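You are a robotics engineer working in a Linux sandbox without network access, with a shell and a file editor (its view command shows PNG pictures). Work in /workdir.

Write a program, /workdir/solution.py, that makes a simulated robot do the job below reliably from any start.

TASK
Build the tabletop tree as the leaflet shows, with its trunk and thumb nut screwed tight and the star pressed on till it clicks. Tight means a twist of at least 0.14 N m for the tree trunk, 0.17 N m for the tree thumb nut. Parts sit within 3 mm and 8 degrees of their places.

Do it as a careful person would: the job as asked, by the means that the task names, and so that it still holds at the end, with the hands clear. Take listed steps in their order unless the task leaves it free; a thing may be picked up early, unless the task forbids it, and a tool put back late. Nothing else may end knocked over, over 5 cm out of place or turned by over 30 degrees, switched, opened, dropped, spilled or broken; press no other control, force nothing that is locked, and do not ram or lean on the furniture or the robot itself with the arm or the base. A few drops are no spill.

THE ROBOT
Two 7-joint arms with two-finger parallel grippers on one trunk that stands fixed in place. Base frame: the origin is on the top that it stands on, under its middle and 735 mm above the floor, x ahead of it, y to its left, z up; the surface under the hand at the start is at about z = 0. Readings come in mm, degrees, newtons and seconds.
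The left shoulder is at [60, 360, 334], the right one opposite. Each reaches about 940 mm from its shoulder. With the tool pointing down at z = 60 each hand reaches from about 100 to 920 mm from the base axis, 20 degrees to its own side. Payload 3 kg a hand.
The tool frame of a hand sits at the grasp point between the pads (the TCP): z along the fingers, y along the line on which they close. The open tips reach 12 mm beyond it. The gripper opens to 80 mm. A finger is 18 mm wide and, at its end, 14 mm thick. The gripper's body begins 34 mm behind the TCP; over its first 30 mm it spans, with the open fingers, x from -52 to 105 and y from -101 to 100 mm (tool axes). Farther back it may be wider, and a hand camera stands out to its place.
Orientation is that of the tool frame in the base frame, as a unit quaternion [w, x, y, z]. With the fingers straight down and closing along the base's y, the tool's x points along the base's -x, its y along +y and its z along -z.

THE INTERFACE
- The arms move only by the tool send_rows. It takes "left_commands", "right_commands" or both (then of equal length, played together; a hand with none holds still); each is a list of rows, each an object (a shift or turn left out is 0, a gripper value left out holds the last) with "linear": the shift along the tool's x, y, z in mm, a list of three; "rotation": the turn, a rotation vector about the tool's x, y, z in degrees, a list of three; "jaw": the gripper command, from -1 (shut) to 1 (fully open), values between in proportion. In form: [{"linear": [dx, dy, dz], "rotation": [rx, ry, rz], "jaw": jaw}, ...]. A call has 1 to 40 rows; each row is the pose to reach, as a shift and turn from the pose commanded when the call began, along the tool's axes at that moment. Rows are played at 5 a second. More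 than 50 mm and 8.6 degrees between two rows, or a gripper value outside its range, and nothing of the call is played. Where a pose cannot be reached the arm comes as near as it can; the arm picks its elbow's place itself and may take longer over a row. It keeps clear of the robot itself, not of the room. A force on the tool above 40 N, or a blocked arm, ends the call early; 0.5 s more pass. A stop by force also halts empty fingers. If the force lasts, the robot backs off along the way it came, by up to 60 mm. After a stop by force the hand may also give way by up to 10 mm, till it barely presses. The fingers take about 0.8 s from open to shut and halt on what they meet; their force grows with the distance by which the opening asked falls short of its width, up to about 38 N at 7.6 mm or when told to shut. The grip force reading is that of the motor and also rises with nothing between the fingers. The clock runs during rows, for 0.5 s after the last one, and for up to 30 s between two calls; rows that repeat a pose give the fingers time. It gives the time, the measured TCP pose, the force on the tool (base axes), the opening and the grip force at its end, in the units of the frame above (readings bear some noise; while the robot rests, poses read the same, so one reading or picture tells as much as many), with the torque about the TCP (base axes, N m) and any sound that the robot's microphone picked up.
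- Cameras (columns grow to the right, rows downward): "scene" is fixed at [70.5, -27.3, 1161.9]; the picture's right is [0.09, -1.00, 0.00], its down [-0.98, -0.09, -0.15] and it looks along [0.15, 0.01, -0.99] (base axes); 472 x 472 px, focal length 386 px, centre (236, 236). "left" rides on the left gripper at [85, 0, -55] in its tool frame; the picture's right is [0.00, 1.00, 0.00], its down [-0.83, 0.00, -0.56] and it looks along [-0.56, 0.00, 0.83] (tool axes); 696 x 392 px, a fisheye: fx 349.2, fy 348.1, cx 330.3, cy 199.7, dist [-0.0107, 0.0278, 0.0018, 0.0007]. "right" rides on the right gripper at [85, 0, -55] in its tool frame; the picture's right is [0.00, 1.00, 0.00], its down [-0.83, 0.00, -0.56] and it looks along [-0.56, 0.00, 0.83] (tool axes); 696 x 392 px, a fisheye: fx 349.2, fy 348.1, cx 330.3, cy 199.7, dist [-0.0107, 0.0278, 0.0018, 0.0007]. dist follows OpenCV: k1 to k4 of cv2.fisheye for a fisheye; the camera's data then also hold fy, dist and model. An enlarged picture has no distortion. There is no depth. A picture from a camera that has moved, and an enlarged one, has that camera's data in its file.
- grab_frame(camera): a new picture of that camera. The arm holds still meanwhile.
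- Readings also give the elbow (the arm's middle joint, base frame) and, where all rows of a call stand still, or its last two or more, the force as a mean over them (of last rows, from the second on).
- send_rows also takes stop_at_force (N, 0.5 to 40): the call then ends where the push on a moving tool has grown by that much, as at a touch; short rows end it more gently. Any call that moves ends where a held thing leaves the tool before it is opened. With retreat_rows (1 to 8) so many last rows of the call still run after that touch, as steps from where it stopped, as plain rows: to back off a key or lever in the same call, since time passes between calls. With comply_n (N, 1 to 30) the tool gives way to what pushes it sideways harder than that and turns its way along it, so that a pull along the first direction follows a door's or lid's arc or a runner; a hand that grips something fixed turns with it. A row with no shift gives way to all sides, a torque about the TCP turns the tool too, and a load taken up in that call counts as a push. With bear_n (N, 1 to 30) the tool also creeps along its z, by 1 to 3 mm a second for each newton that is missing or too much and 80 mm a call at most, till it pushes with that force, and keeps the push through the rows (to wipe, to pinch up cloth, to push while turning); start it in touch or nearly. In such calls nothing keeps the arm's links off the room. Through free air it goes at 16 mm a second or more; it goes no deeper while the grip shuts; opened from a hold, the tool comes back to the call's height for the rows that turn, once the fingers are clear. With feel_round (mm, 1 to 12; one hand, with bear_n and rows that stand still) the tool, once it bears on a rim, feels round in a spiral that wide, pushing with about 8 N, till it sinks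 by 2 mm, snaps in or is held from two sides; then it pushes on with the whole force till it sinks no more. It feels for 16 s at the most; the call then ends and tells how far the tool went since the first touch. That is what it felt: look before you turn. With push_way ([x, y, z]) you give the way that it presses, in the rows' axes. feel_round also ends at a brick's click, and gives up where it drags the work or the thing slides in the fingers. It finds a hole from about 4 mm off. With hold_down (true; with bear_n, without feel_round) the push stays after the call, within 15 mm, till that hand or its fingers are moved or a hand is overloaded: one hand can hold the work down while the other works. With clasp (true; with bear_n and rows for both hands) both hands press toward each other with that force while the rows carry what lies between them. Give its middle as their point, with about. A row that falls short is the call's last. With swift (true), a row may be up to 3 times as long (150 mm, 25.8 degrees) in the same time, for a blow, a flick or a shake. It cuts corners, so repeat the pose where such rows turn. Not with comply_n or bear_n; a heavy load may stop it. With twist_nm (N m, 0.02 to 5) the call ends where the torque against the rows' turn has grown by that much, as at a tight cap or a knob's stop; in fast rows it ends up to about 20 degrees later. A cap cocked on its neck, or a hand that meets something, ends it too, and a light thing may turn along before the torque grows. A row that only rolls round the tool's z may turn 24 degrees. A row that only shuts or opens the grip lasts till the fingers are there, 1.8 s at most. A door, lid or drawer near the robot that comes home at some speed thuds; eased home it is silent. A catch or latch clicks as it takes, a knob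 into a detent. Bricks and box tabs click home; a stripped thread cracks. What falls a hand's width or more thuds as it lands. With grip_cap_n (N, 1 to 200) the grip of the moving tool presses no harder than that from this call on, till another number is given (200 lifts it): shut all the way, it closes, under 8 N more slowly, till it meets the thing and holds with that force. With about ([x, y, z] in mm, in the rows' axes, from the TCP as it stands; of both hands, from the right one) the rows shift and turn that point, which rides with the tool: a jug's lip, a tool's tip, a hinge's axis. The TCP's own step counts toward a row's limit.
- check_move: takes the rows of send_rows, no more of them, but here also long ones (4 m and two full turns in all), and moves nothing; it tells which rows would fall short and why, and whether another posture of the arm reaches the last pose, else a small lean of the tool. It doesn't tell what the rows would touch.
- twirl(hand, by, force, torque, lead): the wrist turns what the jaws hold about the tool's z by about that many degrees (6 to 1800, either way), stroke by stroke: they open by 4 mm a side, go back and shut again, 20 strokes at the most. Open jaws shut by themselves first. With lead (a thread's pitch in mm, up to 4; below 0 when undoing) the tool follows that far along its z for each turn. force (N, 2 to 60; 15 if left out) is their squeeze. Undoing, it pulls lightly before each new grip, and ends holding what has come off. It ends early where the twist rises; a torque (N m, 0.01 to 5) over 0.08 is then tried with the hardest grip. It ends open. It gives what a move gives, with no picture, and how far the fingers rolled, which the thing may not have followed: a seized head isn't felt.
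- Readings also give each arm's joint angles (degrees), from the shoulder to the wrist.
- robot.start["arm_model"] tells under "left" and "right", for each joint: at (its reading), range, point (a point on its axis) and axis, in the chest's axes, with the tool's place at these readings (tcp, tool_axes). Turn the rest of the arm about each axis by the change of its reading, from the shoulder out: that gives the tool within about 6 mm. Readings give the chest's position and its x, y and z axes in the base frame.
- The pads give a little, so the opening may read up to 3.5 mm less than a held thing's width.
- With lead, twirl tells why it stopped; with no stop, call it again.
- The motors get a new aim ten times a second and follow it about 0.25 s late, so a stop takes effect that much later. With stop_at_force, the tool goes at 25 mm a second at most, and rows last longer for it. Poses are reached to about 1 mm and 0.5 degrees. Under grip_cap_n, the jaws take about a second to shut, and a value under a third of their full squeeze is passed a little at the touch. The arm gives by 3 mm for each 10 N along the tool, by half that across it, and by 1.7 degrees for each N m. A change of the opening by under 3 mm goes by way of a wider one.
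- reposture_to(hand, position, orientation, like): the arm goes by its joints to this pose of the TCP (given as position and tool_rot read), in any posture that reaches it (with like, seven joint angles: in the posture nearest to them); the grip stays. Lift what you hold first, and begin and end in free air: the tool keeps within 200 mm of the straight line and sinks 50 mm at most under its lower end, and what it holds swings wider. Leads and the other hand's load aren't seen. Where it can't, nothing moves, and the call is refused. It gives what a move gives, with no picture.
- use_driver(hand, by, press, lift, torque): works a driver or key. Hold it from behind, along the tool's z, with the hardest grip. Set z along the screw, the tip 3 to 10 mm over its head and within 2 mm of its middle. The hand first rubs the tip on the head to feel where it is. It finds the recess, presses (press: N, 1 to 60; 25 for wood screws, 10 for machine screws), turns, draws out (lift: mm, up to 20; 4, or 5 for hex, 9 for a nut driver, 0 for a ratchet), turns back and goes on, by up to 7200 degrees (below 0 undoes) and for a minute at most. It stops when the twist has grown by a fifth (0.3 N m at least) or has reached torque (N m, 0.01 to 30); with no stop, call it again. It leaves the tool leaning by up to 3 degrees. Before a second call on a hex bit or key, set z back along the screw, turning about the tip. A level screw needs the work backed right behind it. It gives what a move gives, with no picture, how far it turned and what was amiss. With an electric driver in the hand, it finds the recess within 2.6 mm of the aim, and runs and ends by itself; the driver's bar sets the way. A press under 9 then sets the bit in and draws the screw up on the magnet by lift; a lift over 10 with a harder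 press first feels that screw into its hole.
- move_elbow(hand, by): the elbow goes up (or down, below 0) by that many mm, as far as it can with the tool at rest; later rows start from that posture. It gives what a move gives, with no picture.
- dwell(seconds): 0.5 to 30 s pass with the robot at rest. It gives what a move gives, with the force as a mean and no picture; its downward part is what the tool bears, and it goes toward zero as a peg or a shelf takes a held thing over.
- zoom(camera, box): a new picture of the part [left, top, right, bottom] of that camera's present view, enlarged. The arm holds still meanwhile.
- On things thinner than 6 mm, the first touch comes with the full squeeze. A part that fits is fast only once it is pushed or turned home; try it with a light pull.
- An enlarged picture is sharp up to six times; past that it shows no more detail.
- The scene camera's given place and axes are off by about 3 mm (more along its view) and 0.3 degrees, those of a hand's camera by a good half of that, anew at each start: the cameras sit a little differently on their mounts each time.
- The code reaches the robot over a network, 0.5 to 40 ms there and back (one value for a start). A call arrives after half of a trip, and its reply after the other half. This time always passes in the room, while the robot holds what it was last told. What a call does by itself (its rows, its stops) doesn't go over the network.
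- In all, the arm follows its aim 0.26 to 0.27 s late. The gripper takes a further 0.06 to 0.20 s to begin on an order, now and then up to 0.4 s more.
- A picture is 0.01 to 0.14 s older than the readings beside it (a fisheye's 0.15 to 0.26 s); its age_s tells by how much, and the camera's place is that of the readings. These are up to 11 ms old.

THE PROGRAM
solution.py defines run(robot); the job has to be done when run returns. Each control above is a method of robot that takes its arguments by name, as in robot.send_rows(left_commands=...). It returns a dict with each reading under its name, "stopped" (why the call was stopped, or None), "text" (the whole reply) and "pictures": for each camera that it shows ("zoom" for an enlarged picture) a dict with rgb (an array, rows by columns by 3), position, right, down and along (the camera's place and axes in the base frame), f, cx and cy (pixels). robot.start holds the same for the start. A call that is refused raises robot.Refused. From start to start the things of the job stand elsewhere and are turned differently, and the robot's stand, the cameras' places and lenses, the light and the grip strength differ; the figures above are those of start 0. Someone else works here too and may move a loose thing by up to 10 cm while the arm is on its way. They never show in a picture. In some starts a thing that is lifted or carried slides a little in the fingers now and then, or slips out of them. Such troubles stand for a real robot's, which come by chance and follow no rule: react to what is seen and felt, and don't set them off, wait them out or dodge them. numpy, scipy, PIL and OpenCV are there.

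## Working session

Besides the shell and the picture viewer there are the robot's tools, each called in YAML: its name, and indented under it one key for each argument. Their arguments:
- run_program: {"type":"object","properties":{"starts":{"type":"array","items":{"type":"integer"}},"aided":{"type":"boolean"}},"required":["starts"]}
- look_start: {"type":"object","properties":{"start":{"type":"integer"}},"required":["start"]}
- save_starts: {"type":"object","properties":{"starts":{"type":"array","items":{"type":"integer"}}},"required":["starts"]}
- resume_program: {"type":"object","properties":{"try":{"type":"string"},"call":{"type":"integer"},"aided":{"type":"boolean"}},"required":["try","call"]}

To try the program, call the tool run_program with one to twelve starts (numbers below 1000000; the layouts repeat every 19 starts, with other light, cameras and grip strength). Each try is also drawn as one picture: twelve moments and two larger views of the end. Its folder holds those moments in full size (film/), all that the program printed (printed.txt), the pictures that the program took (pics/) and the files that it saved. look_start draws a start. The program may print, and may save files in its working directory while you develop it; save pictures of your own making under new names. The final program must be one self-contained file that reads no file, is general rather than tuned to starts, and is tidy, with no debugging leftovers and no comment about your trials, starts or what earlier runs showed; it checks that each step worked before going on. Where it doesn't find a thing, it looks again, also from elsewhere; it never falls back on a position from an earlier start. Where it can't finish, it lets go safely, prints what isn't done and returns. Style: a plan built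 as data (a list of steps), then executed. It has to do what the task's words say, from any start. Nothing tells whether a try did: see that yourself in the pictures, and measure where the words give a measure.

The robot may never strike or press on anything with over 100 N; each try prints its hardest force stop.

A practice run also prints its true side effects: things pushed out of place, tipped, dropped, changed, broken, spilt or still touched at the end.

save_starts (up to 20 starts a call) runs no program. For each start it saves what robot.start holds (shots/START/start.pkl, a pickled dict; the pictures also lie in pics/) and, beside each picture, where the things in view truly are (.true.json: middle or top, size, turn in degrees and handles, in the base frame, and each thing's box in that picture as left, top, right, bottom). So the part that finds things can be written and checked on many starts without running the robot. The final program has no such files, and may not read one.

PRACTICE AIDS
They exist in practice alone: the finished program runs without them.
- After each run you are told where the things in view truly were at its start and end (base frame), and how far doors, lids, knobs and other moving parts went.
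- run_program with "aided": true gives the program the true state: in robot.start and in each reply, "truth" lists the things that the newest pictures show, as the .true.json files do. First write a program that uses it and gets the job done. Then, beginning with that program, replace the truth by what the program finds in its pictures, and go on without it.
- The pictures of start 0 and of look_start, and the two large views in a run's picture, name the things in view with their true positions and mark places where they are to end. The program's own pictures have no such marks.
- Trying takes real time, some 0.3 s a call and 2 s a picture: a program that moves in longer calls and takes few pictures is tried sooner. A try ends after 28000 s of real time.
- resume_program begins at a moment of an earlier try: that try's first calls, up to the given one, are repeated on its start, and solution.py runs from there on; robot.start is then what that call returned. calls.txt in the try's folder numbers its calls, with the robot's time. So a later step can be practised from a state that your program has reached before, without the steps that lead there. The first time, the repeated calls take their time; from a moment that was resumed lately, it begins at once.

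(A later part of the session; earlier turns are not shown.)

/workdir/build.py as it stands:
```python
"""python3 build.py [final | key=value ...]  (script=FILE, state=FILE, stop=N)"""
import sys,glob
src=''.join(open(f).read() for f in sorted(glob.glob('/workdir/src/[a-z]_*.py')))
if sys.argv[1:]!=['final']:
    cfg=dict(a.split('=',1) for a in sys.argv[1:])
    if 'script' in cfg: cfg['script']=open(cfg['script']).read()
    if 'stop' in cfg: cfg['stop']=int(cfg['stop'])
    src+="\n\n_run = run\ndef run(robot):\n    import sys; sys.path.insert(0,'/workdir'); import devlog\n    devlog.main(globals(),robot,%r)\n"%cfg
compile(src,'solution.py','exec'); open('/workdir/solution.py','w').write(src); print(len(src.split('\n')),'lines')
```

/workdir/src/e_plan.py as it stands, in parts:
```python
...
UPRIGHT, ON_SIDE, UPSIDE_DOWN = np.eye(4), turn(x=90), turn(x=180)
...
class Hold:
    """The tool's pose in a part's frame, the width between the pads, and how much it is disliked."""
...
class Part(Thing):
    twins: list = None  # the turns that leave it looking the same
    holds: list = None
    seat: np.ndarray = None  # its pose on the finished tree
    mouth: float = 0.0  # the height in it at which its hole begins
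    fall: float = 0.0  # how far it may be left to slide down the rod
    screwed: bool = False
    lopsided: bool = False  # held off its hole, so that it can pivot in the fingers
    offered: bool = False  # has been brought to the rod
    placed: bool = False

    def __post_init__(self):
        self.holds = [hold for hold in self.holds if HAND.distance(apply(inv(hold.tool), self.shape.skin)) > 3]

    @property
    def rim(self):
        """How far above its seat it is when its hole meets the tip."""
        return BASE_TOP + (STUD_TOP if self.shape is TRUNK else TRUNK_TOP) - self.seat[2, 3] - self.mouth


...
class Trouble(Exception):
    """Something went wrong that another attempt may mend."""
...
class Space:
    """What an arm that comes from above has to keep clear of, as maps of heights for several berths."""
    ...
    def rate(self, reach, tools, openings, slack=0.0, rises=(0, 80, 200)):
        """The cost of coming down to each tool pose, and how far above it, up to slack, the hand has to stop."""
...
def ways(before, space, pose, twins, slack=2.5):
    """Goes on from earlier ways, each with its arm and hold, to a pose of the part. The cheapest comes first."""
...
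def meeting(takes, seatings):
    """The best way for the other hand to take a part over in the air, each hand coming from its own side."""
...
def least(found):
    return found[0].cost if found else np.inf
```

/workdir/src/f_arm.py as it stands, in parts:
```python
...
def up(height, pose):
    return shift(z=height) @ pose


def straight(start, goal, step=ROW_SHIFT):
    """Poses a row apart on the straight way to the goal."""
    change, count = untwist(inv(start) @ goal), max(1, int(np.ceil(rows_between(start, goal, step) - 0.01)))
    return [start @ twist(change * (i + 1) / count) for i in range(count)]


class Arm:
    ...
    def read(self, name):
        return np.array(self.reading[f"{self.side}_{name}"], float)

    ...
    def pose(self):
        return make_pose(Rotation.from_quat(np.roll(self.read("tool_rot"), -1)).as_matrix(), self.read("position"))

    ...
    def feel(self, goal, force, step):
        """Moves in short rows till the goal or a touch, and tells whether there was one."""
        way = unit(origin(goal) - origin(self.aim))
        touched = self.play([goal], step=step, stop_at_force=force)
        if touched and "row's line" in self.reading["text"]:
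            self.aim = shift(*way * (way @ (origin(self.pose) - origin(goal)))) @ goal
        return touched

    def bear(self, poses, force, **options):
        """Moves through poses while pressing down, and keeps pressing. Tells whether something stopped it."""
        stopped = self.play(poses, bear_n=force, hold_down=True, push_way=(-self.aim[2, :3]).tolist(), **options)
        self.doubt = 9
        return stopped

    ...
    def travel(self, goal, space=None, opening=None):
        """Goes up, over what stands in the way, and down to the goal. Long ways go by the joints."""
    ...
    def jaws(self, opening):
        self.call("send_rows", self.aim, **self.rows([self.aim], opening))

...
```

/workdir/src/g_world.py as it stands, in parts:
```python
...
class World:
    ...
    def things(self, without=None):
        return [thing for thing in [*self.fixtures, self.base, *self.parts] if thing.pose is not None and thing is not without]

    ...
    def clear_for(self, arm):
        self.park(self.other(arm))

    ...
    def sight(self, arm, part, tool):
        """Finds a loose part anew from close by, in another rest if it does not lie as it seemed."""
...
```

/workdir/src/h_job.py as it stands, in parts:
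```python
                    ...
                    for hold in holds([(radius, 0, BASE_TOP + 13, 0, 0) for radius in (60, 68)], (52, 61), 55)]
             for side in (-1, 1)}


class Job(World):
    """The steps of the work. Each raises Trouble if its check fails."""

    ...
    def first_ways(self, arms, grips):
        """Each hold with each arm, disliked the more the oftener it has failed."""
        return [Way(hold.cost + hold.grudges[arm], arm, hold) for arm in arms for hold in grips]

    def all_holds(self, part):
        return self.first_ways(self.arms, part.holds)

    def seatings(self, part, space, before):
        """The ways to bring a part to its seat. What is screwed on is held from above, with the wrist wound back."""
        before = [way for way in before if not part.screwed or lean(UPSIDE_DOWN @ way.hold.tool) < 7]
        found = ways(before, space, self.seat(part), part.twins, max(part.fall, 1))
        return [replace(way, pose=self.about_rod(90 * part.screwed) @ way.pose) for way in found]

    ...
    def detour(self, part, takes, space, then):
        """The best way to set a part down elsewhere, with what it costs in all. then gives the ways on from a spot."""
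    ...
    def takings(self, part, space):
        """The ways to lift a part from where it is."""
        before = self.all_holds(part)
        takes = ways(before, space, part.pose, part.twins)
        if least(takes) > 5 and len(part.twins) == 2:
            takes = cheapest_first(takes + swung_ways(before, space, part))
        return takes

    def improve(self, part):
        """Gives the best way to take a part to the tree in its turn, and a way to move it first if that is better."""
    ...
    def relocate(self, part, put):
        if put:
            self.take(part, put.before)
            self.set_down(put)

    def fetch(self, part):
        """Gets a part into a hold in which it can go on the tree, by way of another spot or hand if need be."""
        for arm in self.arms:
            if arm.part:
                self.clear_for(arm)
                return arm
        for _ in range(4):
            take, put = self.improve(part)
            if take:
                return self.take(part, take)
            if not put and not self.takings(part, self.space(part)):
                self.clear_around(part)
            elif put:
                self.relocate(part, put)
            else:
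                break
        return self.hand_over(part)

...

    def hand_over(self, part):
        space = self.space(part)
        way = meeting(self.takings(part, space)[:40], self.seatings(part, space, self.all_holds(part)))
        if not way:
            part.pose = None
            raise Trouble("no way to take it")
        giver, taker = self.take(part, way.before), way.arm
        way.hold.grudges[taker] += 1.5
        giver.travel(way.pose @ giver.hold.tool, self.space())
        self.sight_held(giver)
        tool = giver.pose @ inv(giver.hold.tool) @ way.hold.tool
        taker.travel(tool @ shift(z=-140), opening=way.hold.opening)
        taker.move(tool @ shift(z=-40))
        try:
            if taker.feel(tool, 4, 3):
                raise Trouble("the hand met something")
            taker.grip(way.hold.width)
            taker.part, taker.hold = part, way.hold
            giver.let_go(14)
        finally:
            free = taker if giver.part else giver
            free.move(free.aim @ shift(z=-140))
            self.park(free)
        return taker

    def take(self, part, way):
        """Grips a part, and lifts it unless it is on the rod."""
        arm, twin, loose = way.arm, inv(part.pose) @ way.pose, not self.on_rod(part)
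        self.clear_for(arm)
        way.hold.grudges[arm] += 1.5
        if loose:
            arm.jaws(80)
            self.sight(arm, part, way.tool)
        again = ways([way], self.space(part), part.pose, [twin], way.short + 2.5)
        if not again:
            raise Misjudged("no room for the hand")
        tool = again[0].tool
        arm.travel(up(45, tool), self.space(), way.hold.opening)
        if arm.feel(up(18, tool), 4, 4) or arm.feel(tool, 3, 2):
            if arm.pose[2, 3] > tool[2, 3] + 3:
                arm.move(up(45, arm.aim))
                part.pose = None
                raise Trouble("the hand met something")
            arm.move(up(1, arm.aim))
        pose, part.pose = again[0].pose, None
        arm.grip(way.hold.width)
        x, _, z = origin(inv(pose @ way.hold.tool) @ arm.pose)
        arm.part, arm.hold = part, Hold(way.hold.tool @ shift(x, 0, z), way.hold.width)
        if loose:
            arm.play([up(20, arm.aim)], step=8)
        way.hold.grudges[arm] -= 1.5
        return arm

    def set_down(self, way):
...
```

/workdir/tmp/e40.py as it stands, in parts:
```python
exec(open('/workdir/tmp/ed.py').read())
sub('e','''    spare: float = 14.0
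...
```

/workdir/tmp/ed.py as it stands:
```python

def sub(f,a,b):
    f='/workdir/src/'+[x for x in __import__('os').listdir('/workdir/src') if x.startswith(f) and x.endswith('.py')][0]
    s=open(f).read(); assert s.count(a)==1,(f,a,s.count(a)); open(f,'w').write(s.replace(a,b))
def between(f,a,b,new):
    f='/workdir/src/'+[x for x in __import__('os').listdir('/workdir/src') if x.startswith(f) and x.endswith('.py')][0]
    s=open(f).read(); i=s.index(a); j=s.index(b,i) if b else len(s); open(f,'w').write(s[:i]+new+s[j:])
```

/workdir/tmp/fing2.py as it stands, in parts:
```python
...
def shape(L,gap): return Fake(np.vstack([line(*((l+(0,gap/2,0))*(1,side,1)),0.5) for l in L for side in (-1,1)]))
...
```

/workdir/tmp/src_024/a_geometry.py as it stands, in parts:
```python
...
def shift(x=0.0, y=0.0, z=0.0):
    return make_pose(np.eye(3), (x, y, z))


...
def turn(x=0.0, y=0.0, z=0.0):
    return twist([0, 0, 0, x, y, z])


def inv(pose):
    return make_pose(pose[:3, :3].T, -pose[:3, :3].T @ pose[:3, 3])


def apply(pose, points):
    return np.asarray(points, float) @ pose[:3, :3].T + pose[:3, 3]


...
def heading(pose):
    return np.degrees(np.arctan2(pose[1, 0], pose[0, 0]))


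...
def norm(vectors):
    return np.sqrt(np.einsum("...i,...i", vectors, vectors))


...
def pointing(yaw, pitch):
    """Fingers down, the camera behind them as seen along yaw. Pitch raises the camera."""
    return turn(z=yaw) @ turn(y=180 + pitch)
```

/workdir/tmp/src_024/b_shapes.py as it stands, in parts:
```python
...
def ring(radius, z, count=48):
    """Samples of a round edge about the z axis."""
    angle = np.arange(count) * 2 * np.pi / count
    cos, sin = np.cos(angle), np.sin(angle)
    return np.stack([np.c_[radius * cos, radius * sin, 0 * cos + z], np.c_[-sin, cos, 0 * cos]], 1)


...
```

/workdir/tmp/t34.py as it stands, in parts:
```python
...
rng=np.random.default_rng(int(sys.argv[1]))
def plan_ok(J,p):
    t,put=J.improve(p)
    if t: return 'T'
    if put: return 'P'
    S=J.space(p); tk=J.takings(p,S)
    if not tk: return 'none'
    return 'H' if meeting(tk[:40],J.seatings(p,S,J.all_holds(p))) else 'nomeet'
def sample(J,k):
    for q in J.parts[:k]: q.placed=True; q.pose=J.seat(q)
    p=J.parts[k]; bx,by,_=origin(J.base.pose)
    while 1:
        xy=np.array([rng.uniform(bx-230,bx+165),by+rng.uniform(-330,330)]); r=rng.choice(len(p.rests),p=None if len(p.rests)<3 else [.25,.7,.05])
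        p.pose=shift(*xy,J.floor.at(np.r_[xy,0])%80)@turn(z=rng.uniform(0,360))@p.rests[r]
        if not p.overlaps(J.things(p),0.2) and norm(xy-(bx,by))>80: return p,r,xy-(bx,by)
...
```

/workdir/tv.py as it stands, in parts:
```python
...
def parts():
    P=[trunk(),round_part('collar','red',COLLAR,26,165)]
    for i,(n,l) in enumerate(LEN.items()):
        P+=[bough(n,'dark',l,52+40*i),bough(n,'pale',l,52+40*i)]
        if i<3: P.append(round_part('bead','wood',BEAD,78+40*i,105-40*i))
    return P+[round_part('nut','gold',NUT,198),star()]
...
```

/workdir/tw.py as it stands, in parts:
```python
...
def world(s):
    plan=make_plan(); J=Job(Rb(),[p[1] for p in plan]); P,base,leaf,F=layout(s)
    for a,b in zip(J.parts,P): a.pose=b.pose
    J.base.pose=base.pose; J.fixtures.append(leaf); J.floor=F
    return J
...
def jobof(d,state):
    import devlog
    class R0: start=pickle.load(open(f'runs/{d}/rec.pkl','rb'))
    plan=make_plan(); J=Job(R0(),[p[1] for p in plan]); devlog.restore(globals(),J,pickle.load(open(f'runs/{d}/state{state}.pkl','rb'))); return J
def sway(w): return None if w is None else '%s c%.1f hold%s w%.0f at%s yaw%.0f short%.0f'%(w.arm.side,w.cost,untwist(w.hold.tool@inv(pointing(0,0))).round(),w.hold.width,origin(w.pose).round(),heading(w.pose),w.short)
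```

```bash
cd /workdir; cat > tmp/e41.py <<'EOF'
exec(open('/workdir/tmp/ed.py').read())
sub('e','''    offered: bool = False  # has been brought to the rod
''','''    fumbles: int = 0  # failed tries to grip it where it lies
    offered: bool = False  # has been brought to the rod
''')
sub('h','''             for side in (-1, 1)}
''','''             for side in (-1, 1)}
# The tool with its shut fingertips on a point.
DRAGGING = [Hold(pointing(yaw, pitch) @ shift(9 * np.sign(pitch), 0, -12), 0, abs(pitch) / 25, 0)
            for yaw in range(0, 360, 15) for pitch in (0, 20, 40, -20)]
''')
between('h','        for _ in range(4):\n            take, put','    def hand_over(','''        for _ in range(4 * (part.fumbles < 3)):
            take, put = self.improve(part)
            if take:
                return self.take(part, take)
            if put:
                self.relocate(part, put)
            elif not self.takings(part, self.space(part)):
                if not self.clear_around(part):
                    break
            elif way := self.passing(part):
                return self.hand_over(part, way)
            else:
                break
        self.drag(part)
        raise Trouble("it could not be gripped where it lay")

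    def clear_around(self, part):
        """Moves away a loose neighbour that keeps the hand from a part, and tells whether there was one."""
        loose = [other for other in self.things(part) if other in self.parts and not other.placed]
        fixed = [thing for thing in self.things(part) if thing not in loose]
        for way, other in itertools.product(self.takings(part, Space(fixed, self.floor))[:1], loose):
            if not ways([way], Space([*fixed, other], self.floor), way.pose, [UPRIGHT]):
                space = self.space(other)
                put = self.detour(other, self.takings(other, space)[:12], space, lambda spot: 0)[1]
                if put:
                    self.relocate(other, put)
                    return True
        return False

    def drags(self, part):
        """The ways to slide a part over the table with the fingertips, each with the shift that it gives the part."""
        space, skin = self.space(part), apply(part.pose, part.shape.skin)
        top = shift(*skin[skin[:, 2] > skin[:, 2].max() - 2, :2].mean(0), skin[:, 2].max())
        presses = ways(self.first_ways(self.arms, DRAGGING), space, top, [UPRIGHT], 1)[:25]
        for move in np.vstack([ring(length, 0, 12)[:, 0] for length in (45, 100, 160)]):
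            path = np.array([shift(*move * share) for share in np.linspace(0, 1, 14)])
            lifts = space.lifts(space.hand[:1], path @ part.pose, part.shape)[0]
            if lifts[3:].max() < 5:
                free = (way for way in presses if np.isfinite(space.rate(way.arm.reach, path @ way.tool, 0, 1, [0])[0]).all())
                for way in itertools.islice(free, 1):
                    then = least(self.takings(replace(part, pose=path[-1] @ part.pose), space))
                    yield way.cost + min(then, 30) + norm(move) / 100, way, move

    def drag(self, part):
        """Slides a part to where it can be gripped more easily."""
        _, way, move = min(self.drags(part), key=first, default=(0, None, None))
        before, part.fumbles = part.middle, 0
        try:
            if way:
                arm = way.arm
                way.hold.grudges[arm] += 1.5
                self.clear_for(arm)
                arm.jaws(80)
                self.sight(arm, part, way.tool)
                tool = shift(*part.middle - before) @ way.tool
                arm.travel(up(30, tool), self.space(), 0)
                if arm.feel(up(-8, tool), 3, 2) and arm.pose[2, 3] < tool[2, 3] + 8:
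                    arm.bear([arm.aim] * 5 + straight(arm.aim, shift(*move) @ arm.aim, 8), 6)
                arm.move(up(45, arm.pose))
        finally:
            part.pose = None

    def passing(self, part):
        space = self.space(part)
        return meeting(self.takings(part, space)[:40], self.seatings(part, space, self.all_holds(part)))

''')
between('h','    def hand_over(','        giver, taker =','''    def hand_over(self, part, way):
''')
sub('h','''        way.hold.grudges[arm] += 1.5
        if loose:
''','''        way.hold.grudges[arm] += 1.5
        part.fumbles += 1
        if loose:
''')
sub('h','''        way.hold.grudges[arm] -= 1.5
''','''        way.hold.grudges[arm] -= 1.5
        part.fumbles = 0
''')
EOF
python3 tmp/e41.py; python3 build.py final
cat > tmp/t35.py <<'EOF'
exec(open('/workdir/tmp/t34.py').read().rsplit("if __name__",1)[0])
def ok2(J,p):
    res=plan_ok(J,p)
    if res in('none','nomeet'):
        J.relocate=lambda *a:None
        if res=='none' and J.clear_around(p): return 'clear'
        c=time.time(); D=sorted(J.drags(p),key=first)
        return '%s drag %s n%d cpu %.1f'%(res,D and (round(D[0][0],1),sway(D[0][1])[:60],D[0][2].round()),len(D),time.time()-c)
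    return res
J=jobof('024_start221',12); p=J.parts[12]; p.pose=shift(553,107,9)@turn(z=33)@p.rests[1]; print(ok2(J,p))
J=jobof('022_start72',5); p=J.parts[5]; p.pose=shift(541,95,9)@turn(z=90)@p.rests[1]; print(ok2(J,p),least(J.takings(p,J.space(p))))
t0=time.time(); W={n:world(n) for n in (0,2,5,12,16)}; first0={n:[p.pose for p in W[n].parts] for n in W}; C=collections.Counter()
while time.time()-t0<float(sys.argv[2]):
    n=rng.choice(list(W)); J=W[n]
    for p,f in zip(J.parts,first0[n]): p.pose,p.placed=f,False
    k=int(rng.integers(0,15)); p,r,d=sample(J,k); res=ok2(J,p); C[res[:6]]+=1
    if len(res)>6: print(n,p.name,'rest',r,d.round(),'yaw %.0f'%heading(p.pose@inv(p.rests[r])),res,flush=True)
print(C)
EOF
python3 tmp/t35.py 1 100 > tmp/o1.txt 2>&1 & python3 tmp/t35.py 2 100 | sed 's/  */ /g'; wait; tail -n +3 tmp/o1.txt | sed 's/  */ /g'
```

```text
2116 lines
nomeet drag (np.float64(6.9), 'left c0.6 hold[-0. 0. 12. 0. 0. 0.] w0 at[552. 109. 23.', array([ 0., 45., 0.])) n7 cpu 4.8
H 8.137956745930474
16 thumb nut rest 1 [-44. 128.] yaw 38 nomeet drag (np.float64(3.0), 'right c0.5 hold[-0. -0. 12. 0. 0. 90.] w0 at[375. 18. 33', array([ 0., 45., 0.])) n28 cpu 1.2
5 bead rest 1 [ 44. -106.] yaw 78 none drag (np.float64(5.3), 'left c1.3 hold[ 0. 4. 14. 16. 16. -89.] w0 at[413. -66', array([ 23., -39., 0.])) n17 cpu 0.8
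0 star rest 1 [-213. -135.] yaw -26 none drag [] n0 cpu 0.1
5 collar rest 1 [-207. 318.] yaw 115 none drag [] n0 cpu 0.1
2 trunk rest 1 [-76. -88.] yaw 2 none drag (np.float64(6.1), 'left c0.0 hold[ 0. 0. 12. -0. -0. -120.] w0 at[ 3', array([-23., -39., 0.])) n8 cpu 0.3
2 bead rest 1 [-184. 309.] yaw -20 none drag (np.float64(6.1), 'right c0.9 hold[ -4. 1. 14. 29. -4. 163.] w0 at[237. 34', array([139., -80., 0.])) n22 cpu 0.7
0 thumb nut rest 1 [-134. -21.] yaw 69 none drag (np.float64(5.9), 'left c1.7 hold[ 0. 0. 12. -0. -0. -135.] w0 at[ 2', array([-80., 139., 0.])) n13 cpu 0.6
5 bead rest 1 [-12. 87.] yaw -17 none drag [] n0 cpu 0.1
0 longest dark bough rest 1 [-220. -298.] yaw -43 none drag [] n0 cpu 0.2
Counter({'T': 21, 'H': 19, 'none d': 8, 'P': 8, 'clear': 2, 'nomeet': 1})
2 collar rest 1 [ 16. 183.] yaw -30 nomeet drag (np.float64(4.3), 'right c0.0 hold[ 0. -0. 12. -0. 0. 105.] w0 at[439. 22', array([45., 0., 0.])) n12 cpu 0.4
5 thumb nut rest 1 [ 31. -168.] yaw 76 nomeet drag (np.float64(2.6), 'left c0.0 hold[ 0. 0. 12. -0. -0. -105.] w0 at[ 4', array([ -0., -45., 0.])) n28 cpu 1.2
12 thumb nut rest 1 [-205. 215.] yaw 59 nomeet drag (np.float64(3.4), 'right c0.9 hold[ -2. 4. 14. 21. -12. 119.] w0 at[214. 25', array([45., 0., 0.])) n28 cpu 1.0
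5 thumb nut rest 1 [ 82. 171.] yaw -145 nomeet drag (np.float64(2.5), 'right c0.0 hold[ 0. -0. 12. -0. 0. 105.] w0 at[453. 21', array([-45., 0., 0.])) n24 cpu 1.2
5 long dark bough rest 1 [-180. 202.] yaw 64 none drag (np.float64(6.8), 'right c0.9 hold[ -3. 3. 14. 24. -10. 133.] w0 at[189. 24', array([139., 80., 0.])) n15 cpu 36.7
Counter({'T': 18, 'H': 16, 'P': 5, 'nomeet': 4, 'clear': 3, 'none d': 1})
```

```bash
cd /workdir && ls && wc -l src/*.py && cat src/h_job.py
```

```text
__pycache__
build.py
dev.py
devlog.py
mont.py
pics
runs
shots
solution.py
src
start0
tmp
tv.py
tw.py
    83 src/a_geometry.py
   176 src/b_shapes.py
   243 src/c_vision.py
   243 src/d_scene.py
   360 src/e_plan.py
   210 src/f_arm.py
   240 src/g_world.py
   560 src/h_job.py
  2115 total
# ---------------------------------------------------------------- the job

ATTEMPTS = 8
# Where a hole is tried for after each look.
PECKS = [[(0, 0), (0, 0)], [(0, 0), *ring(1.5, 0, 5)[:, 0, :2]], [(0, 0), *ring(2, 0, 6)[:, 0, :2]],
         ring(3.6, 0, 10)[:, 0, :2]]
# The sideways shifts that free a part which has caught on the rod.
WIGGLE = [(1.5, 0), (1.5, 0), (-1.5, 0), (-1.5, 0), (0, 0), (0, 1.5), (0, 1.5), (0, -1.5), (0, -1.5), (0, 0)]
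THREAD_LENGTH, THREAD_PITCH = 27, 1
# The tool at the trunk's foot, leaning so that the rod passes the hand: drawn back, gripping, and while it turns.
FOOT_WAY = [pose @ holds([(-5.5, 0, 21, 28, 0)], [-49])[0].tool for pose in (shift(-25), UPRIGHT, turn(z=-15), turn(z=-30))]
# The tool with its shut fingertips on the base, leaning away from the rod.
STEADYING = {side: [replace(hold, tool=turn(z=side * yaw) @ hold.tool) for yaw in range(35, 95, 5)
                    for hold in holds([(radius, 0, BASE_TOP + 13, 0, 0) for radius in (60, 68)], (52, 61), 55)]
             for side in (-1, 1)}
# The tool with its shut fingertips on a point.
DRAGGING = [Hold(pointing(yaw, pitch) @ shift(9 * np.sign(pitch), 0, -12), 0, abs(pitch) / 25, 0)
            for yaw in range(0, 360, 15) for pitch in (0, 20, 40, -20)]


class Job(World):
    """The steps of the work. Each raises Trouble if its check fails."""

    def __init__(self, robot, parts):
        super().__init__(robot, parts)
        self.grudges = collections.Counter()

    def first_ways(self, arms, grips):
        """Each hold with each arm, disliked the more the oftener it has failed."""
        return [Way(hold.cost + hold.grudges[arm], arm, hold) for arm in arms for hold in grips]

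    def all_holds(self, part):
        return self.first_ways(self.arms, part.holds)

    def seatings(self, part, space, before):
        """The ways to bring a part to its seat. What is screwed on is held from above, with the wrist wound back."""
        before = [way for way in before if not part.screwed or lean(UPSIDE_DOWN @ way.hold.tool) < 7]
        found = ways(before, space, self.seat(part), part.twins, max(part.fall, 1))
        return [replace(way, pose=self.about_rod(90 * part.screwed) @ way.pose) for way in found]

    def space_at(self, part):
        """The space as it will be when it is a part's turn."""
        earlier = [other for other in self.parts[:self.parts.index(part)] if not other.placed]
        things = [thing for thing in self.things(part) if thing not in earlier]
        return Space(things + [Thing(other.shape, self.seat(other)) for other in earlier], self.floor)

    def free_spots(self, part, space, rest):
        """Poses in which a part would rest on the table well clear of all else, the handiest first."""
        places = grid(280, 520, 0, step=35) + (440, 0, 0)
        places[:, 2] = self.floor.at(places)
        places = places[(places[:, 2] < CLUTTER_TOP) & (norm((places - origin(self.base.pose))[:, :2]) > 190)]
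        poses = np.array([shift(*place) @ turn(z=yaw) @ rest
                          for place in places for yaw in ((0, 45, 90, 135) if len(part.twins) == 2 else [0])])
        floors = self.floor.at(np.array([apply(pose, part.shape.corners * (1.15, 1.8, 1)) for pose in poses]))
        poses = poses[(np.ptp(floors, axis=1) == 0) & (space.lifts(space.hand[-1:], poses, part.shape)[0] < 5)]
        room = norm(poses[:, None, :3, 3] - [thing.middle for thing in self.things(part)]).min(1).clip(0, 140)
        return poses[np.argsort(norm(poses[:, :3, 3] - (400, 0, 0)) / 6 - room)]

    def detour(self, part, takes, space, then):
        """The best way to set a part down elsewhere, with what it costs in all. then gives the ways on from a spot."""
        best, tried = (np.inf, None), []
        for spot in self.free_spots(part, space, part.rests[0]):
            if all(rows_between(spot, other, 9) > 5 for other in tried) and len(tried) < (30 if best[1] is None else 12):
                tried.append(spot)
                puts = ways(takes, space, spot, part.twins)
                if least(puts) < best[0]:
                    best = min(best, (least(puts) + then(spot), puts[0]), key=lambda item: item[0])
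        return best

    def takings(self, part, space):
        """The ways to lift a part from where it is."""
        before = self.all_holds(part)
        takes = ways(before, space, part.pose, part.twins)
        if least(takes) > 5 and len(part.twins) == 2:
            takes = cheapest_first(takes + swung_ways(before, space, part))
        return takes

    def improve(self, part):
        """Gives the best way to take a part to the tree in its turn, and a way to move it first if that is better."""
        later = self.space_at(part)
        seatings = self.seatings(part, later, self.all_holds(part))
        direct = ways(seatings, later, part.pose, part.twins)
        if least(direct) > least(seatings) + 4.5 and part.shape is not STAR:
            now = self.space(part)
            cost, put = self.detour(part, self.takings(part, now)[:12], now,
                                    lambda spot: least(ways(seatings, later, spot, part.twins)))
            if cost + 1 < least(direct):
                return None, put
        return (direct or [None])[0], None

    def choose(self, part):
        """Lets another part of the same shape stand in for one that is hard to take as yet."""
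        alike = [other for other in self.parts if other.shape is part.shape and other.pose is not None]
        alike = [other for other in alike if not self.on_rod(other)]
        if len(alike) > 1 and part in alike:
            best = min(alike, key=lambda other: max(5, least(self.takings(other, self.space(other)))))
            part.pose, best.pose = best.pose, part.pose

    def make_room(self, current):
        """Moves parts out of the way that the growing tree would make hard to take."""
        for part in self.parts[self.parts.index(current) + 1:]:
            if part.pose is not None and norm((part.middle - self.base.middle)[:2]) < 220:
                now, later = (least(self.takings(part, space)) for space in (self.space(part), self.space_at(part)))
                if later > now + 2:
                    self.relocate(part, self.improve(part)[1])

    def relocate(self, part, put):
        if put:
            self.take(part, put.before)
            self.set_down(put)

    def fetch(self, part):
        """Gets a part into a hold in which it can go on the tree, by way of another spot or hand if need be."""
        for arm in self.arms:
            if arm.part:
                self.clear_for(arm)
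                return arm
        for _ in range(4 * (part.fumbles < 3)):
            take, put = self.improve(part)
            if take:
                return self.take(part, take)
            if put:
                self.relocate(part, put)
            elif not self.takings(part, self.space(part)):
                if not self.clear_around(part):
                    break
            elif way := self.passing(part):
                return self.hand_over(part, way)
            else:
                break
        self.drag(part)
        raise Trouble("it could not be gripped where it lay")

    def clear_around(self, part):
        """Moves away a loose neighbour that keeps the hand from a part, and tells whether there was one."""
        loose = [other for other in self.things(part) if other in self.parts and not other.placed]
        fixed = [thing for thing in self.things(part) if thing not in loose]
        for way, other in itertools.product(self.takings(part, Space(fixed, self.floor))[:1], loose):
            if not ways([way], Space([*fixed, other], self.floor), way.pose, [UPRIGHT]):
                space = self.space(other)
                put = self.detour(other, self.takings(other, space)[:12], space, lambda spot: 0)[1]
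                if put:
                    self.relocate(other, put)
                    return True
        return False

    def drags(self, part):
        """The ways to slide a part over the table with the fingertips, each with the shift that it gives the part."""
        space, skin = self.space(part), apply(part.pose, part.shape.skin)
        top = shift(*skin[skin[:, 2] > skin[:, 2].max() - 2, :2].mean(0), skin[:, 2].max())
        presses = ways(self.first_ways(self.arms, DRAGGING), space, top, [UPRIGHT], 1)[:25]
        for move in np.vstack([ring(length, 0, 12)[:, 0] for length in (45, 100, 160)]):
            path = np.array([shift(*move * share) for share in np.linspace(0, 1, 14)])
            lifts = space.lifts(space.hand[:1], path @ part.pose, part.shape)[0]
            if lifts[3:].max() < 5:
                free = (way for way in presses if np.isfinite(space.rate(way.arm.reach, path @ way.tool, 0, 1, [0])[0]).all())
                for way in itertools.islice(free, 1):
                    then = least(self.takings(replace(part, pose=path[-1] @ part.pose), space))
                    yield way.cost + min(then, 30) + norm(move) / 100, way, move

    def drag(self, part):
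        """Slides a part to where it can be gripped more easily."""
        _, way, move = min(self.drags(part), key=first, default=(0, None, None))
        before, part.fumbles = part.middle, 0
        try:
            if way:
                arm = way.arm
                way.hold.grudges[arm] += 1.5
                self.clear_for(arm)
                arm.jaws(80)
                self.sight(arm, part, way.tool)
                tool = shift(*part.middle - before) @ way.tool
                arm.travel(up(30, tool), self.space(), 0)
                if arm.feel(up(-8, tool), 3, 2) and arm.pose[2, 3] < tool[2, 3] + 8:
                    arm.bear([arm.aim] * 5 + straight(arm.aim, shift(*move) @ arm.aim, 8), 6)
                arm.move(up(45, arm.pose))
        finally:
            part.pose = None

    def passing(self, part):
        space = self.space(part)
        return meeting(self.takings(part, space)[:40], self.seatings(part, space, self.all_holds(part)))

    def hand_over(self, part, way):
        giver, taker = self.take(part, way.before), way.arm
        way.hold.grudges[taker] += 1.5
        giver.travel(way.pose @ giver.hold.tool, self.space())
        self.sight_held(giver)
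        tool = giver.pose @ inv(giver.hold.tool) @ way.hold.tool
        taker.travel(tool @ shift(z=-140), opening=way.hold.opening)
        taker.move(tool @ shift(z=-40))
        try:
            if taker.feel(tool, 4, 3):
                raise Trouble("the hand met something")
            taker.grip(way.hold.width)
            taker.part, taker.hold = part, way.hold
            giver.let_go(14)
        finally:
            free = taker if giver.part else giver
            free.move(free.aim @ shift(z=-140))
            self.park(free)
        return taker

    def take(self, part, way):
        """Grips a part, and lifts it unless it is on the rod."""
        arm, twin, loose = way.arm, inv(part.pose) @ way.pose, not self.on_rod(part)
        self.clear_for(arm)
        way.hold.grudges[arm] += 1.5
        part.fumbles += 1
        if loose:
            arm.jaws(80)
            self.sight(arm, part, way.tool)
        again = ways([way], self.space(part), part.pose, [twin], way.short + 2.5)
        if not again:
            raise Misjudged("no room for the hand")
        tool = again[0].tool
        arm.travel(up(45, tool), self.space(), way.hold.opening)
        if arm.feel(up(18, tool), 4, 4) or arm.feel(tool, 3, 2):
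            if arm.pose[2, 3] > tool[2, 3] + 3:
                arm.move(up(45, arm.aim))
                part.pose = None
                raise Trouble("the hand met something")
            arm.move(up(1, arm.aim))
        pose, part.pose = again[0].pose, None
        arm.grip(way.hold.width)
        x, _, z = origin(inv(pose @ way.hold.tool) @ arm.pose)
        arm.part, arm.hold = part, Hold(way.hold.tool @ shift(x, 0, z), way.hold.width)
        if loose:
            arm.play([up(20, arm.aim)], step=8)
        way.hold.grudges[arm] -= 1.5
        part.fumbles = 0
        return arm

    def set_down(self, way):
        arm, part = way.arm, way.arm.part
        tool = way.pose @ arm.hold.tool
        arm.travel(up(40, tool), self.space())
        arm.feel(up(6, tool), 4, 4) or arm.feel(up(-8, tool), 2.5, 1)
        arm.let_go(14)
        part.pose = way.pose
        arm.move(up(45, arm.aim))

    def put_away(self, arm):
        """Sets down what a hand holds, at any free spot."""
        self.sight_held(arm)
        space = self.space()
        for rest in resting(arm.part.shape, UPRIGHT) + arm.part.rests[1:]:
            for spot in self.free_spots(arm.part, space, rest)[:60]:
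                puts = ways([Way(0, arm, arm.hold)], space, spot, arm.part.twins, 6)
                if least(puts) < 6:
                    return self.set_down(puts[0])
        raise Trouble("no room to set it down")

    def seating(self, arm):
        """The best way to bring what a hand holds to its seat."""
        found = self.seatings(arm.part, self.space(), [Way(0, arm, arm.hold)])
        if not found or not arm.hold.sure:
            arm.hold = replace(arm.hold, sure=False)
            raise Misjudged("it sits badly in the fingers")
        return found[0]

    def bring(self, part):
        """Fetches a part and finds the tip that it goes on. Gives the arm that holds it."""
        arm = self.fetch(part)
        self.sight_tip(arm, self.seating(arm).tool)
        return arm

    def enter(self, arm):
        """Sets the held part's hole over the tip. Gives the way on down to its seat."""
        part = arm.part
        part.offered = True
        for pecks in PECKS:
            self.sight_held(arm)
            way = self.seating(arm)
            seat = way.pose
            level = up(part.rim, seat @ way.hold.tool)
            arm.travel(up(24, level), self.space())
            for peck in [] if arm.feel(up(6, level), 4, 3) else pecks:
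                way.pose = shift(*peck) @ seat
                level = up(part.rim, way.pose @ way.hold.tool)
                arm.move(up(2.5, level))
                arm.feel(up(-6, level), 3.5, 0.8)
                if arm.pose[2, 3] < level[2, 3] - 3.3:
                    if self.sunk(arm, way):
                        return way
                    break
            arm.move(up(40, level))
        arm.hold = replace(arm.hold, sure=False)
        raise Trouble("the hole was not found")

    def sunk(self, arm, way):
        """Whether a part has gone down over the tip with the hand, rather than pivoted in the fingers."""
        if arm.part.lopsided:
            self.sight_held(arm)
        if (arm.pose @ inv(arm.hold.tool))[2, 3] > way.pose[2, 3] + arm.part.rim - 3:
            return False
        arm.hold = way.hold
        return True

    def regrip(self, part):
        """Takes hold of a part that is on the rod, and turns it into line. Gives the way on down to its seat."""
        height, yaw = self.offset(part)
        if part.shape is not COLLAR:  # any other part tells where the rod is, about as well as that was known
            self.move_tree(shift(*0.7 * (origin(part.pose) - origin(self.base.pose))[:2]))
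        space, seat = self.space(part), self.seat(part)
        part.pose = up(height, seat @ turn(z=yaw))
        takes = cheapest_first(take for way in self.seatings(part, space, self.all_holds(part))[:30]
                               for take in ways([way], space, part.pose, [inv(seat) @ way.pose]))
        if not takes:
            raise Trouble("no way to take hold of it on the rod")
        arm, way = self.take(part, takes[0]), takes[0].before
        way.hold = arm.hold
        with contextlib.suppress(Trouble):
            arm.play([up(height + 0.5, self.about_rod(angle) @ way.pose @ way.hold.tool)
                      for angle in np.linspace(yaw, 0, 2 + int(abs(yaw) / 3))])
        return way

    def offset(self, part):
        """How far a part on the rod is above its seat, and how far it is turned out of line."""
        miss = inv(self.seat(part)) @ part.pose
        return miss[2, 3], wrap(heading(miss), 180) * (len(part.twins) == 2)

    def inspect(self, part, way):
        """Looks at a part that has been let go on the rod, and tells whether it sits in its place."""
        arm, tool, part.pose = way.arm, way.tool, self.seat(part)
        views = self.stereo(arm, part, tool, 25)
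        part.pose = None
        if not self.find_on_rod(part, views, 36):
            views = self.stereo(arm, self.parts[0], up(part.rim + 40, way.pose @ way.hold.tool), part.shape.radius)
            if not self.find_on_rod(part, views):
                raise Trouble("it is not on the tree")
        height, yaw = self.offset(part)
        part.placed = abs(height) < 2.6 and abs(yaw) < 5
        if part.placed:
            part.pose = self.seat(part)
        return part.placed

    def lower(self, arm, tool, force, step):
        """Lowers a part along the rod, wiggling it where it catches. Tells whether it got down."""
        for _ in range(5):
            if arm.aim[2, 3] < tool[2, 3] + 0.5 or not arm.feel(tool, force, step) or arm.aim[2, 3] < tool[2, 3] + 2.5:
                return True
            arm.play([shift(x, y, -1.2) @ arm.aim for x, y in WIGGLE])
        return False

    def slide(self, part, way):
        """Takes a part slowly past the end of the rod's thread, quickly along the rod, and slowly to its seat."""
        arm, tool = way.arm, way.pose @ way.hold.tool
        stages = [(part.rim - THREAD_LENGTH - 5, 3, 1), (way.short + (17 if part.mouth else 4), 6, 4), (-1, 4, 1.2)]
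        with contextlib.suppress(Trouble):
            for height, force, step in stages:
                if not self.lower(arm, up(max(height, way.short if way.short > 1 else -1), tool), force, step):
                    break
        if arm.part and arm.pose[2, 3] - tool[2, 3] > max(part.rim - 14, way.short + 3):
            arm.move(up(part.rim + 20, tool))
            raise Trouble("it does not go down the rod")
        arm.let_go()

    def thread(self, part):
        """Slides a part down the rod, and sets it right if it does not come to sit in its place."""
        if self.on_rod(part):
            way = self.any_seating(part)
        else:
            way = self.enter(self.bring(part))
            self.slide(part, way)
        for _ in range(3):
            if self.inspect(part, way):
                return
            way = self.regrip(part)
            self.slide(part, way)
        raise Trouble("it does not sit in its place")

    def any_seating(self, part):
        """A way for an empty hand to come to a part's seat, with the other arm parked."""
        found = self.seatings(part, self.space(part), self.all_holds(part))
        if not found:
            raise Trouble("its place is out of reach")
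        self.clear_for(found[0].arm)
        return found[0]

    def pressing(self, helper):
        """The best way to press on the base with the arm well clear of a hand that works on the rod."""
        place = origin(self.base.pose)
        found = ways(self.first_ways([helper], STEADYING[helper.reach.side]), self.space(self.base), shift(*place), [UPRIGHT], 1)
        if not found:
            raise Trouble("no room for both hands")
        balls = helper.reach.solve(np.array([way.tool for way in found]))[2]
        gaps = norm(balls[:, :, None] - place - np.outer(range(240, 440, 40), (0, 0, 1))).min((1, 2))
        return found[np.argmin([way.cost for way in found] + ((215 - gaps).clip(0) / 25) ** 2)]

    @contextlib.contextmanager
    def steadied(self, arm):
        """The other hand presses on the base while this one works on the rod. This one leaves first."""
        helper = self.other(arm)
        press = self.pressing(helper)
        press.hold.grudges[helper] += 1
        try:
            self.park(arm)
            helper.travel(up(25, press.tool), self.space(), 0)
            if not helper.feel(up(-10, press.tool), 3, 2) or helper.pose[2, 3] > press.tool[2, 3] + 5:
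                raise Trouble("the fingers did not find the base")
            helper.bear([helper.aim] * 8, 18)
            yield
        finally:
            for leaving in (arm, helper):
                with contextlib.suppress(Trouble):
                    leaving.move(up(50, leaving.pose))
                    self.park(leaving)

    @contextlib.contextmanager
    def spun_down(self, part):
        """Spins a part down its thread while the base is steadied. Gives the way that the spinning hand has come."""
        if self.on_rod(part):
            way = self.any_seating(part)
            self.sight_tip(way.arm, way.tool)
            way.pose = shift(*origin(self.seat(part)) - origin(way.pose)) @ way.pose
        else:
            way = self.seating(self.bring(part))
        arm = way.arm
        with self.steadied(arm):
            arm.travel(up(part.rim + 60, way.tool), self.space(), None if arm.part else way.hold.opening)
            if arm.part:
                way = self.enter(arm)
                for _ in range(2):
                    arm.feel(up(-3, way.tool), 4, 1)
            elif arm.feel(up(self.offset(part)[0], way.tool), 3, 3):
                raise Trouble("the hand met something")
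            height, stopped = max(0, arm.pose[2, 3] - way.tool[2, 3]), False
            part.pose = up(height, self.seat(part))
            while height > -1.2 and not stopped:
                stopped = arm.twirl(350, THREAD_PITCH)
                height -= THREAD_PITCH * 350 / 360
                arm.move(up(max(0, height), way.tool))
            part.pose = self.seat(part)
            yield way

    def tighten(self, arm, width, torque, stroke, push):
        """Grips and turns about the rod, pressing down. Tells whether the part stands fast against the torque, twice."""
        try:
            arm.grip(width)
            rod = apply(inv(arm.pose), (*origin(self.base.pose)[:2], arm.pose[2, 3])) * (1, 0, 1)
            for sweep in (stroke, 6):
                arm.bear([arm.aim] * 5, push)
                axis = shift(*apply(arm.aim, rod))
                poses = [axis @ turn(z=-angle) @ inv(axis) @ arm.aim for angle in np.arange(1.5, sweep + 1, 1.5)]
                if not arm.bear(poses, push, twist_nm=torque) or "torque" not in arm.reading["stopped"]:
                    return False
            return True
        finally:
            arm.let_go(14)

    def screw_trunk(self, part, torque):
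        """Spins the trunk on by its rod, then tightens it by its foot, which gives the fingers more purchase."""
        with self.spun_down(part):
            pass
        for _ in range(5):
            arm, frame = self.foot_grip(part)
            self.clear_for(arm)
            arm.travel(up(60, frame @ FOOT_WAY[0]), self.space(), 50)
            if arm.feel(frame @ FOOT_WAY[0], 4, 4) or arm.feel(frame @ FOOT_WAY[1], 3, 2):
                arm.move(up(10, frame @ FOOT_WAY[0]))
                raise Trouble("the hand met something")
            arm.move(frame @ FOOT_WAY[1])
            try:
                part.placed = self.tighten(arm, 28, torque, 24, 12)
            finally:
                arm.move(up(3, arm.pose @ inv(FOOT_WAY[1]) @ FOOT_WAY[0]))
            if part.placed:
                return
        raise Trouble("it does not get tight")

    def foot_grip(self, part):
        """The arm and the side from which the trunk's foot is best turned."""
        frames, space = part.pose @ np.array(ALL_TURNS), self.space(part)
        costs = {(arm, side): cost / len(FOOT_WAY) + self.grudges[arm, side] for arm in self.arms for side, cost in
                 enumerate(sum(space.rate(arm.reach, frames @ tool, 50, 0.5)[0] for tool in FOOT_WAY))}
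        arm, side = min(costs, key=costs.get)
        if np.isinf(costs[arm, side]):
            raise Trouble("no room to grip the foot")
        self.grudges[arm, side] += 1
        return arm, frames[side]

    def screw_nut(self, part, torque):
        with self.spun_down(part) as way:
            for _ in range(8):
                way.arm.glide(way.tool)
                if self.tighten(way.arm, way.hold.width, torque, 40, 2):
                    break
            else:
                raise Trouble("it does not get tight")
        if not self.inspect(part, way):
            raise Trouble("it does not sit in its place")

    def press_star(self, part, force):
        """Presses the star on till it clicks, or till it bears the force at its seat."""
        way = self.regrip(part) if self.on_rod(part) else self.enter(self.bring(part))
        arm, home = way.arm, False
        arm.clicked = False
        with contextlib.suppress(Trouble):
            while not home and arm.aim[2, 3] > way.tool[2, 3] - 10:
                arm.play([up(-1, arm.aim)], step=0.5)
                home = arm.read("wrist_force")[2] > (force / 3 if arm.clicked else force)
        arm.let_go()
        part.placed = self.inspect(part, way) and home
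        if not part.placed:
            raise Trouble("it has not clicked into its place")

    def carry_out(self, action, part, *details):
        """Tries a step till it is done or an earlier one is seen undone. After any trouble it looks anew."""
        doubtful = False
        for _ in range(ATTEMPTS):
            try:
                for arm in self.arms:
                    if arm.part and not (arm.part is part and arm.hold.sure):
                        self.put_away(arm)
                if self.floor is None:
                    self.look_for(self.base, *self.parts)
                elif doubtful or part.pose is None:
                    self.look_for(self.base, part)
                if part is not self.due:
                    return True
                if not any(arm.part for arm in self.arms):
                    self.choose(part)
                    self.make_room(part)
                action(self, part, *details)
                return True
            except Trouble as trouble:
                print(f"{part.name}: {trouble}")
                doubtful = not isinstance(trouble, Misjudged)
        return False

    def withdraw(self):
        for arm in self.arms:
            with contextlib.suppress(Trouble):
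                if arm.part:
                    self.put_away(arm)
            with contextlib.suppress(Trouble):
                self.park(arm)


def make_plan():
    """The leaflet's steps, each an action, a part and the action's details."""
    plan = [(Job.screw_trunk, trunk(), 0.25), (Job.thread, round_part("collar", "red", COLLAR, BASE_TOP, fall=165))]
    for tier, (size, length) in enumerate([("longest", 190), ("long", 155), ("short", 120), ("shortest", 85)]):
        level = BASE_TOP + 28 + 40 * tier
        if tier:
            plan.append((Job.thread, round_part("bead", "wood", BEAD, level - 14, fall=110)))
        plan += [(Job.thread, bough(size, colour, length, level)) for colour in ("dark", "pale")]
    return plan + [(Job.screw_nut, round_part("thumb nut", "gold", NUT, level + 26), 0.28), (Job.press_star, star(), 20)]


def run(robot):
    plan = make_plan()
    job = Job(robot, [part for _, part, *_ in plan])
    for _ in range(len(plan) + ATTEMPTS):
        if not job.due or not job.carry_out(*plan[job.parts.index(job.due)]):
            break
    job.withdraw()
    undone = [part.name for part in job.parts if not part.placed]
    print("Not done: " + ", ".join(undone) if undone else "The tree is built.")
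```

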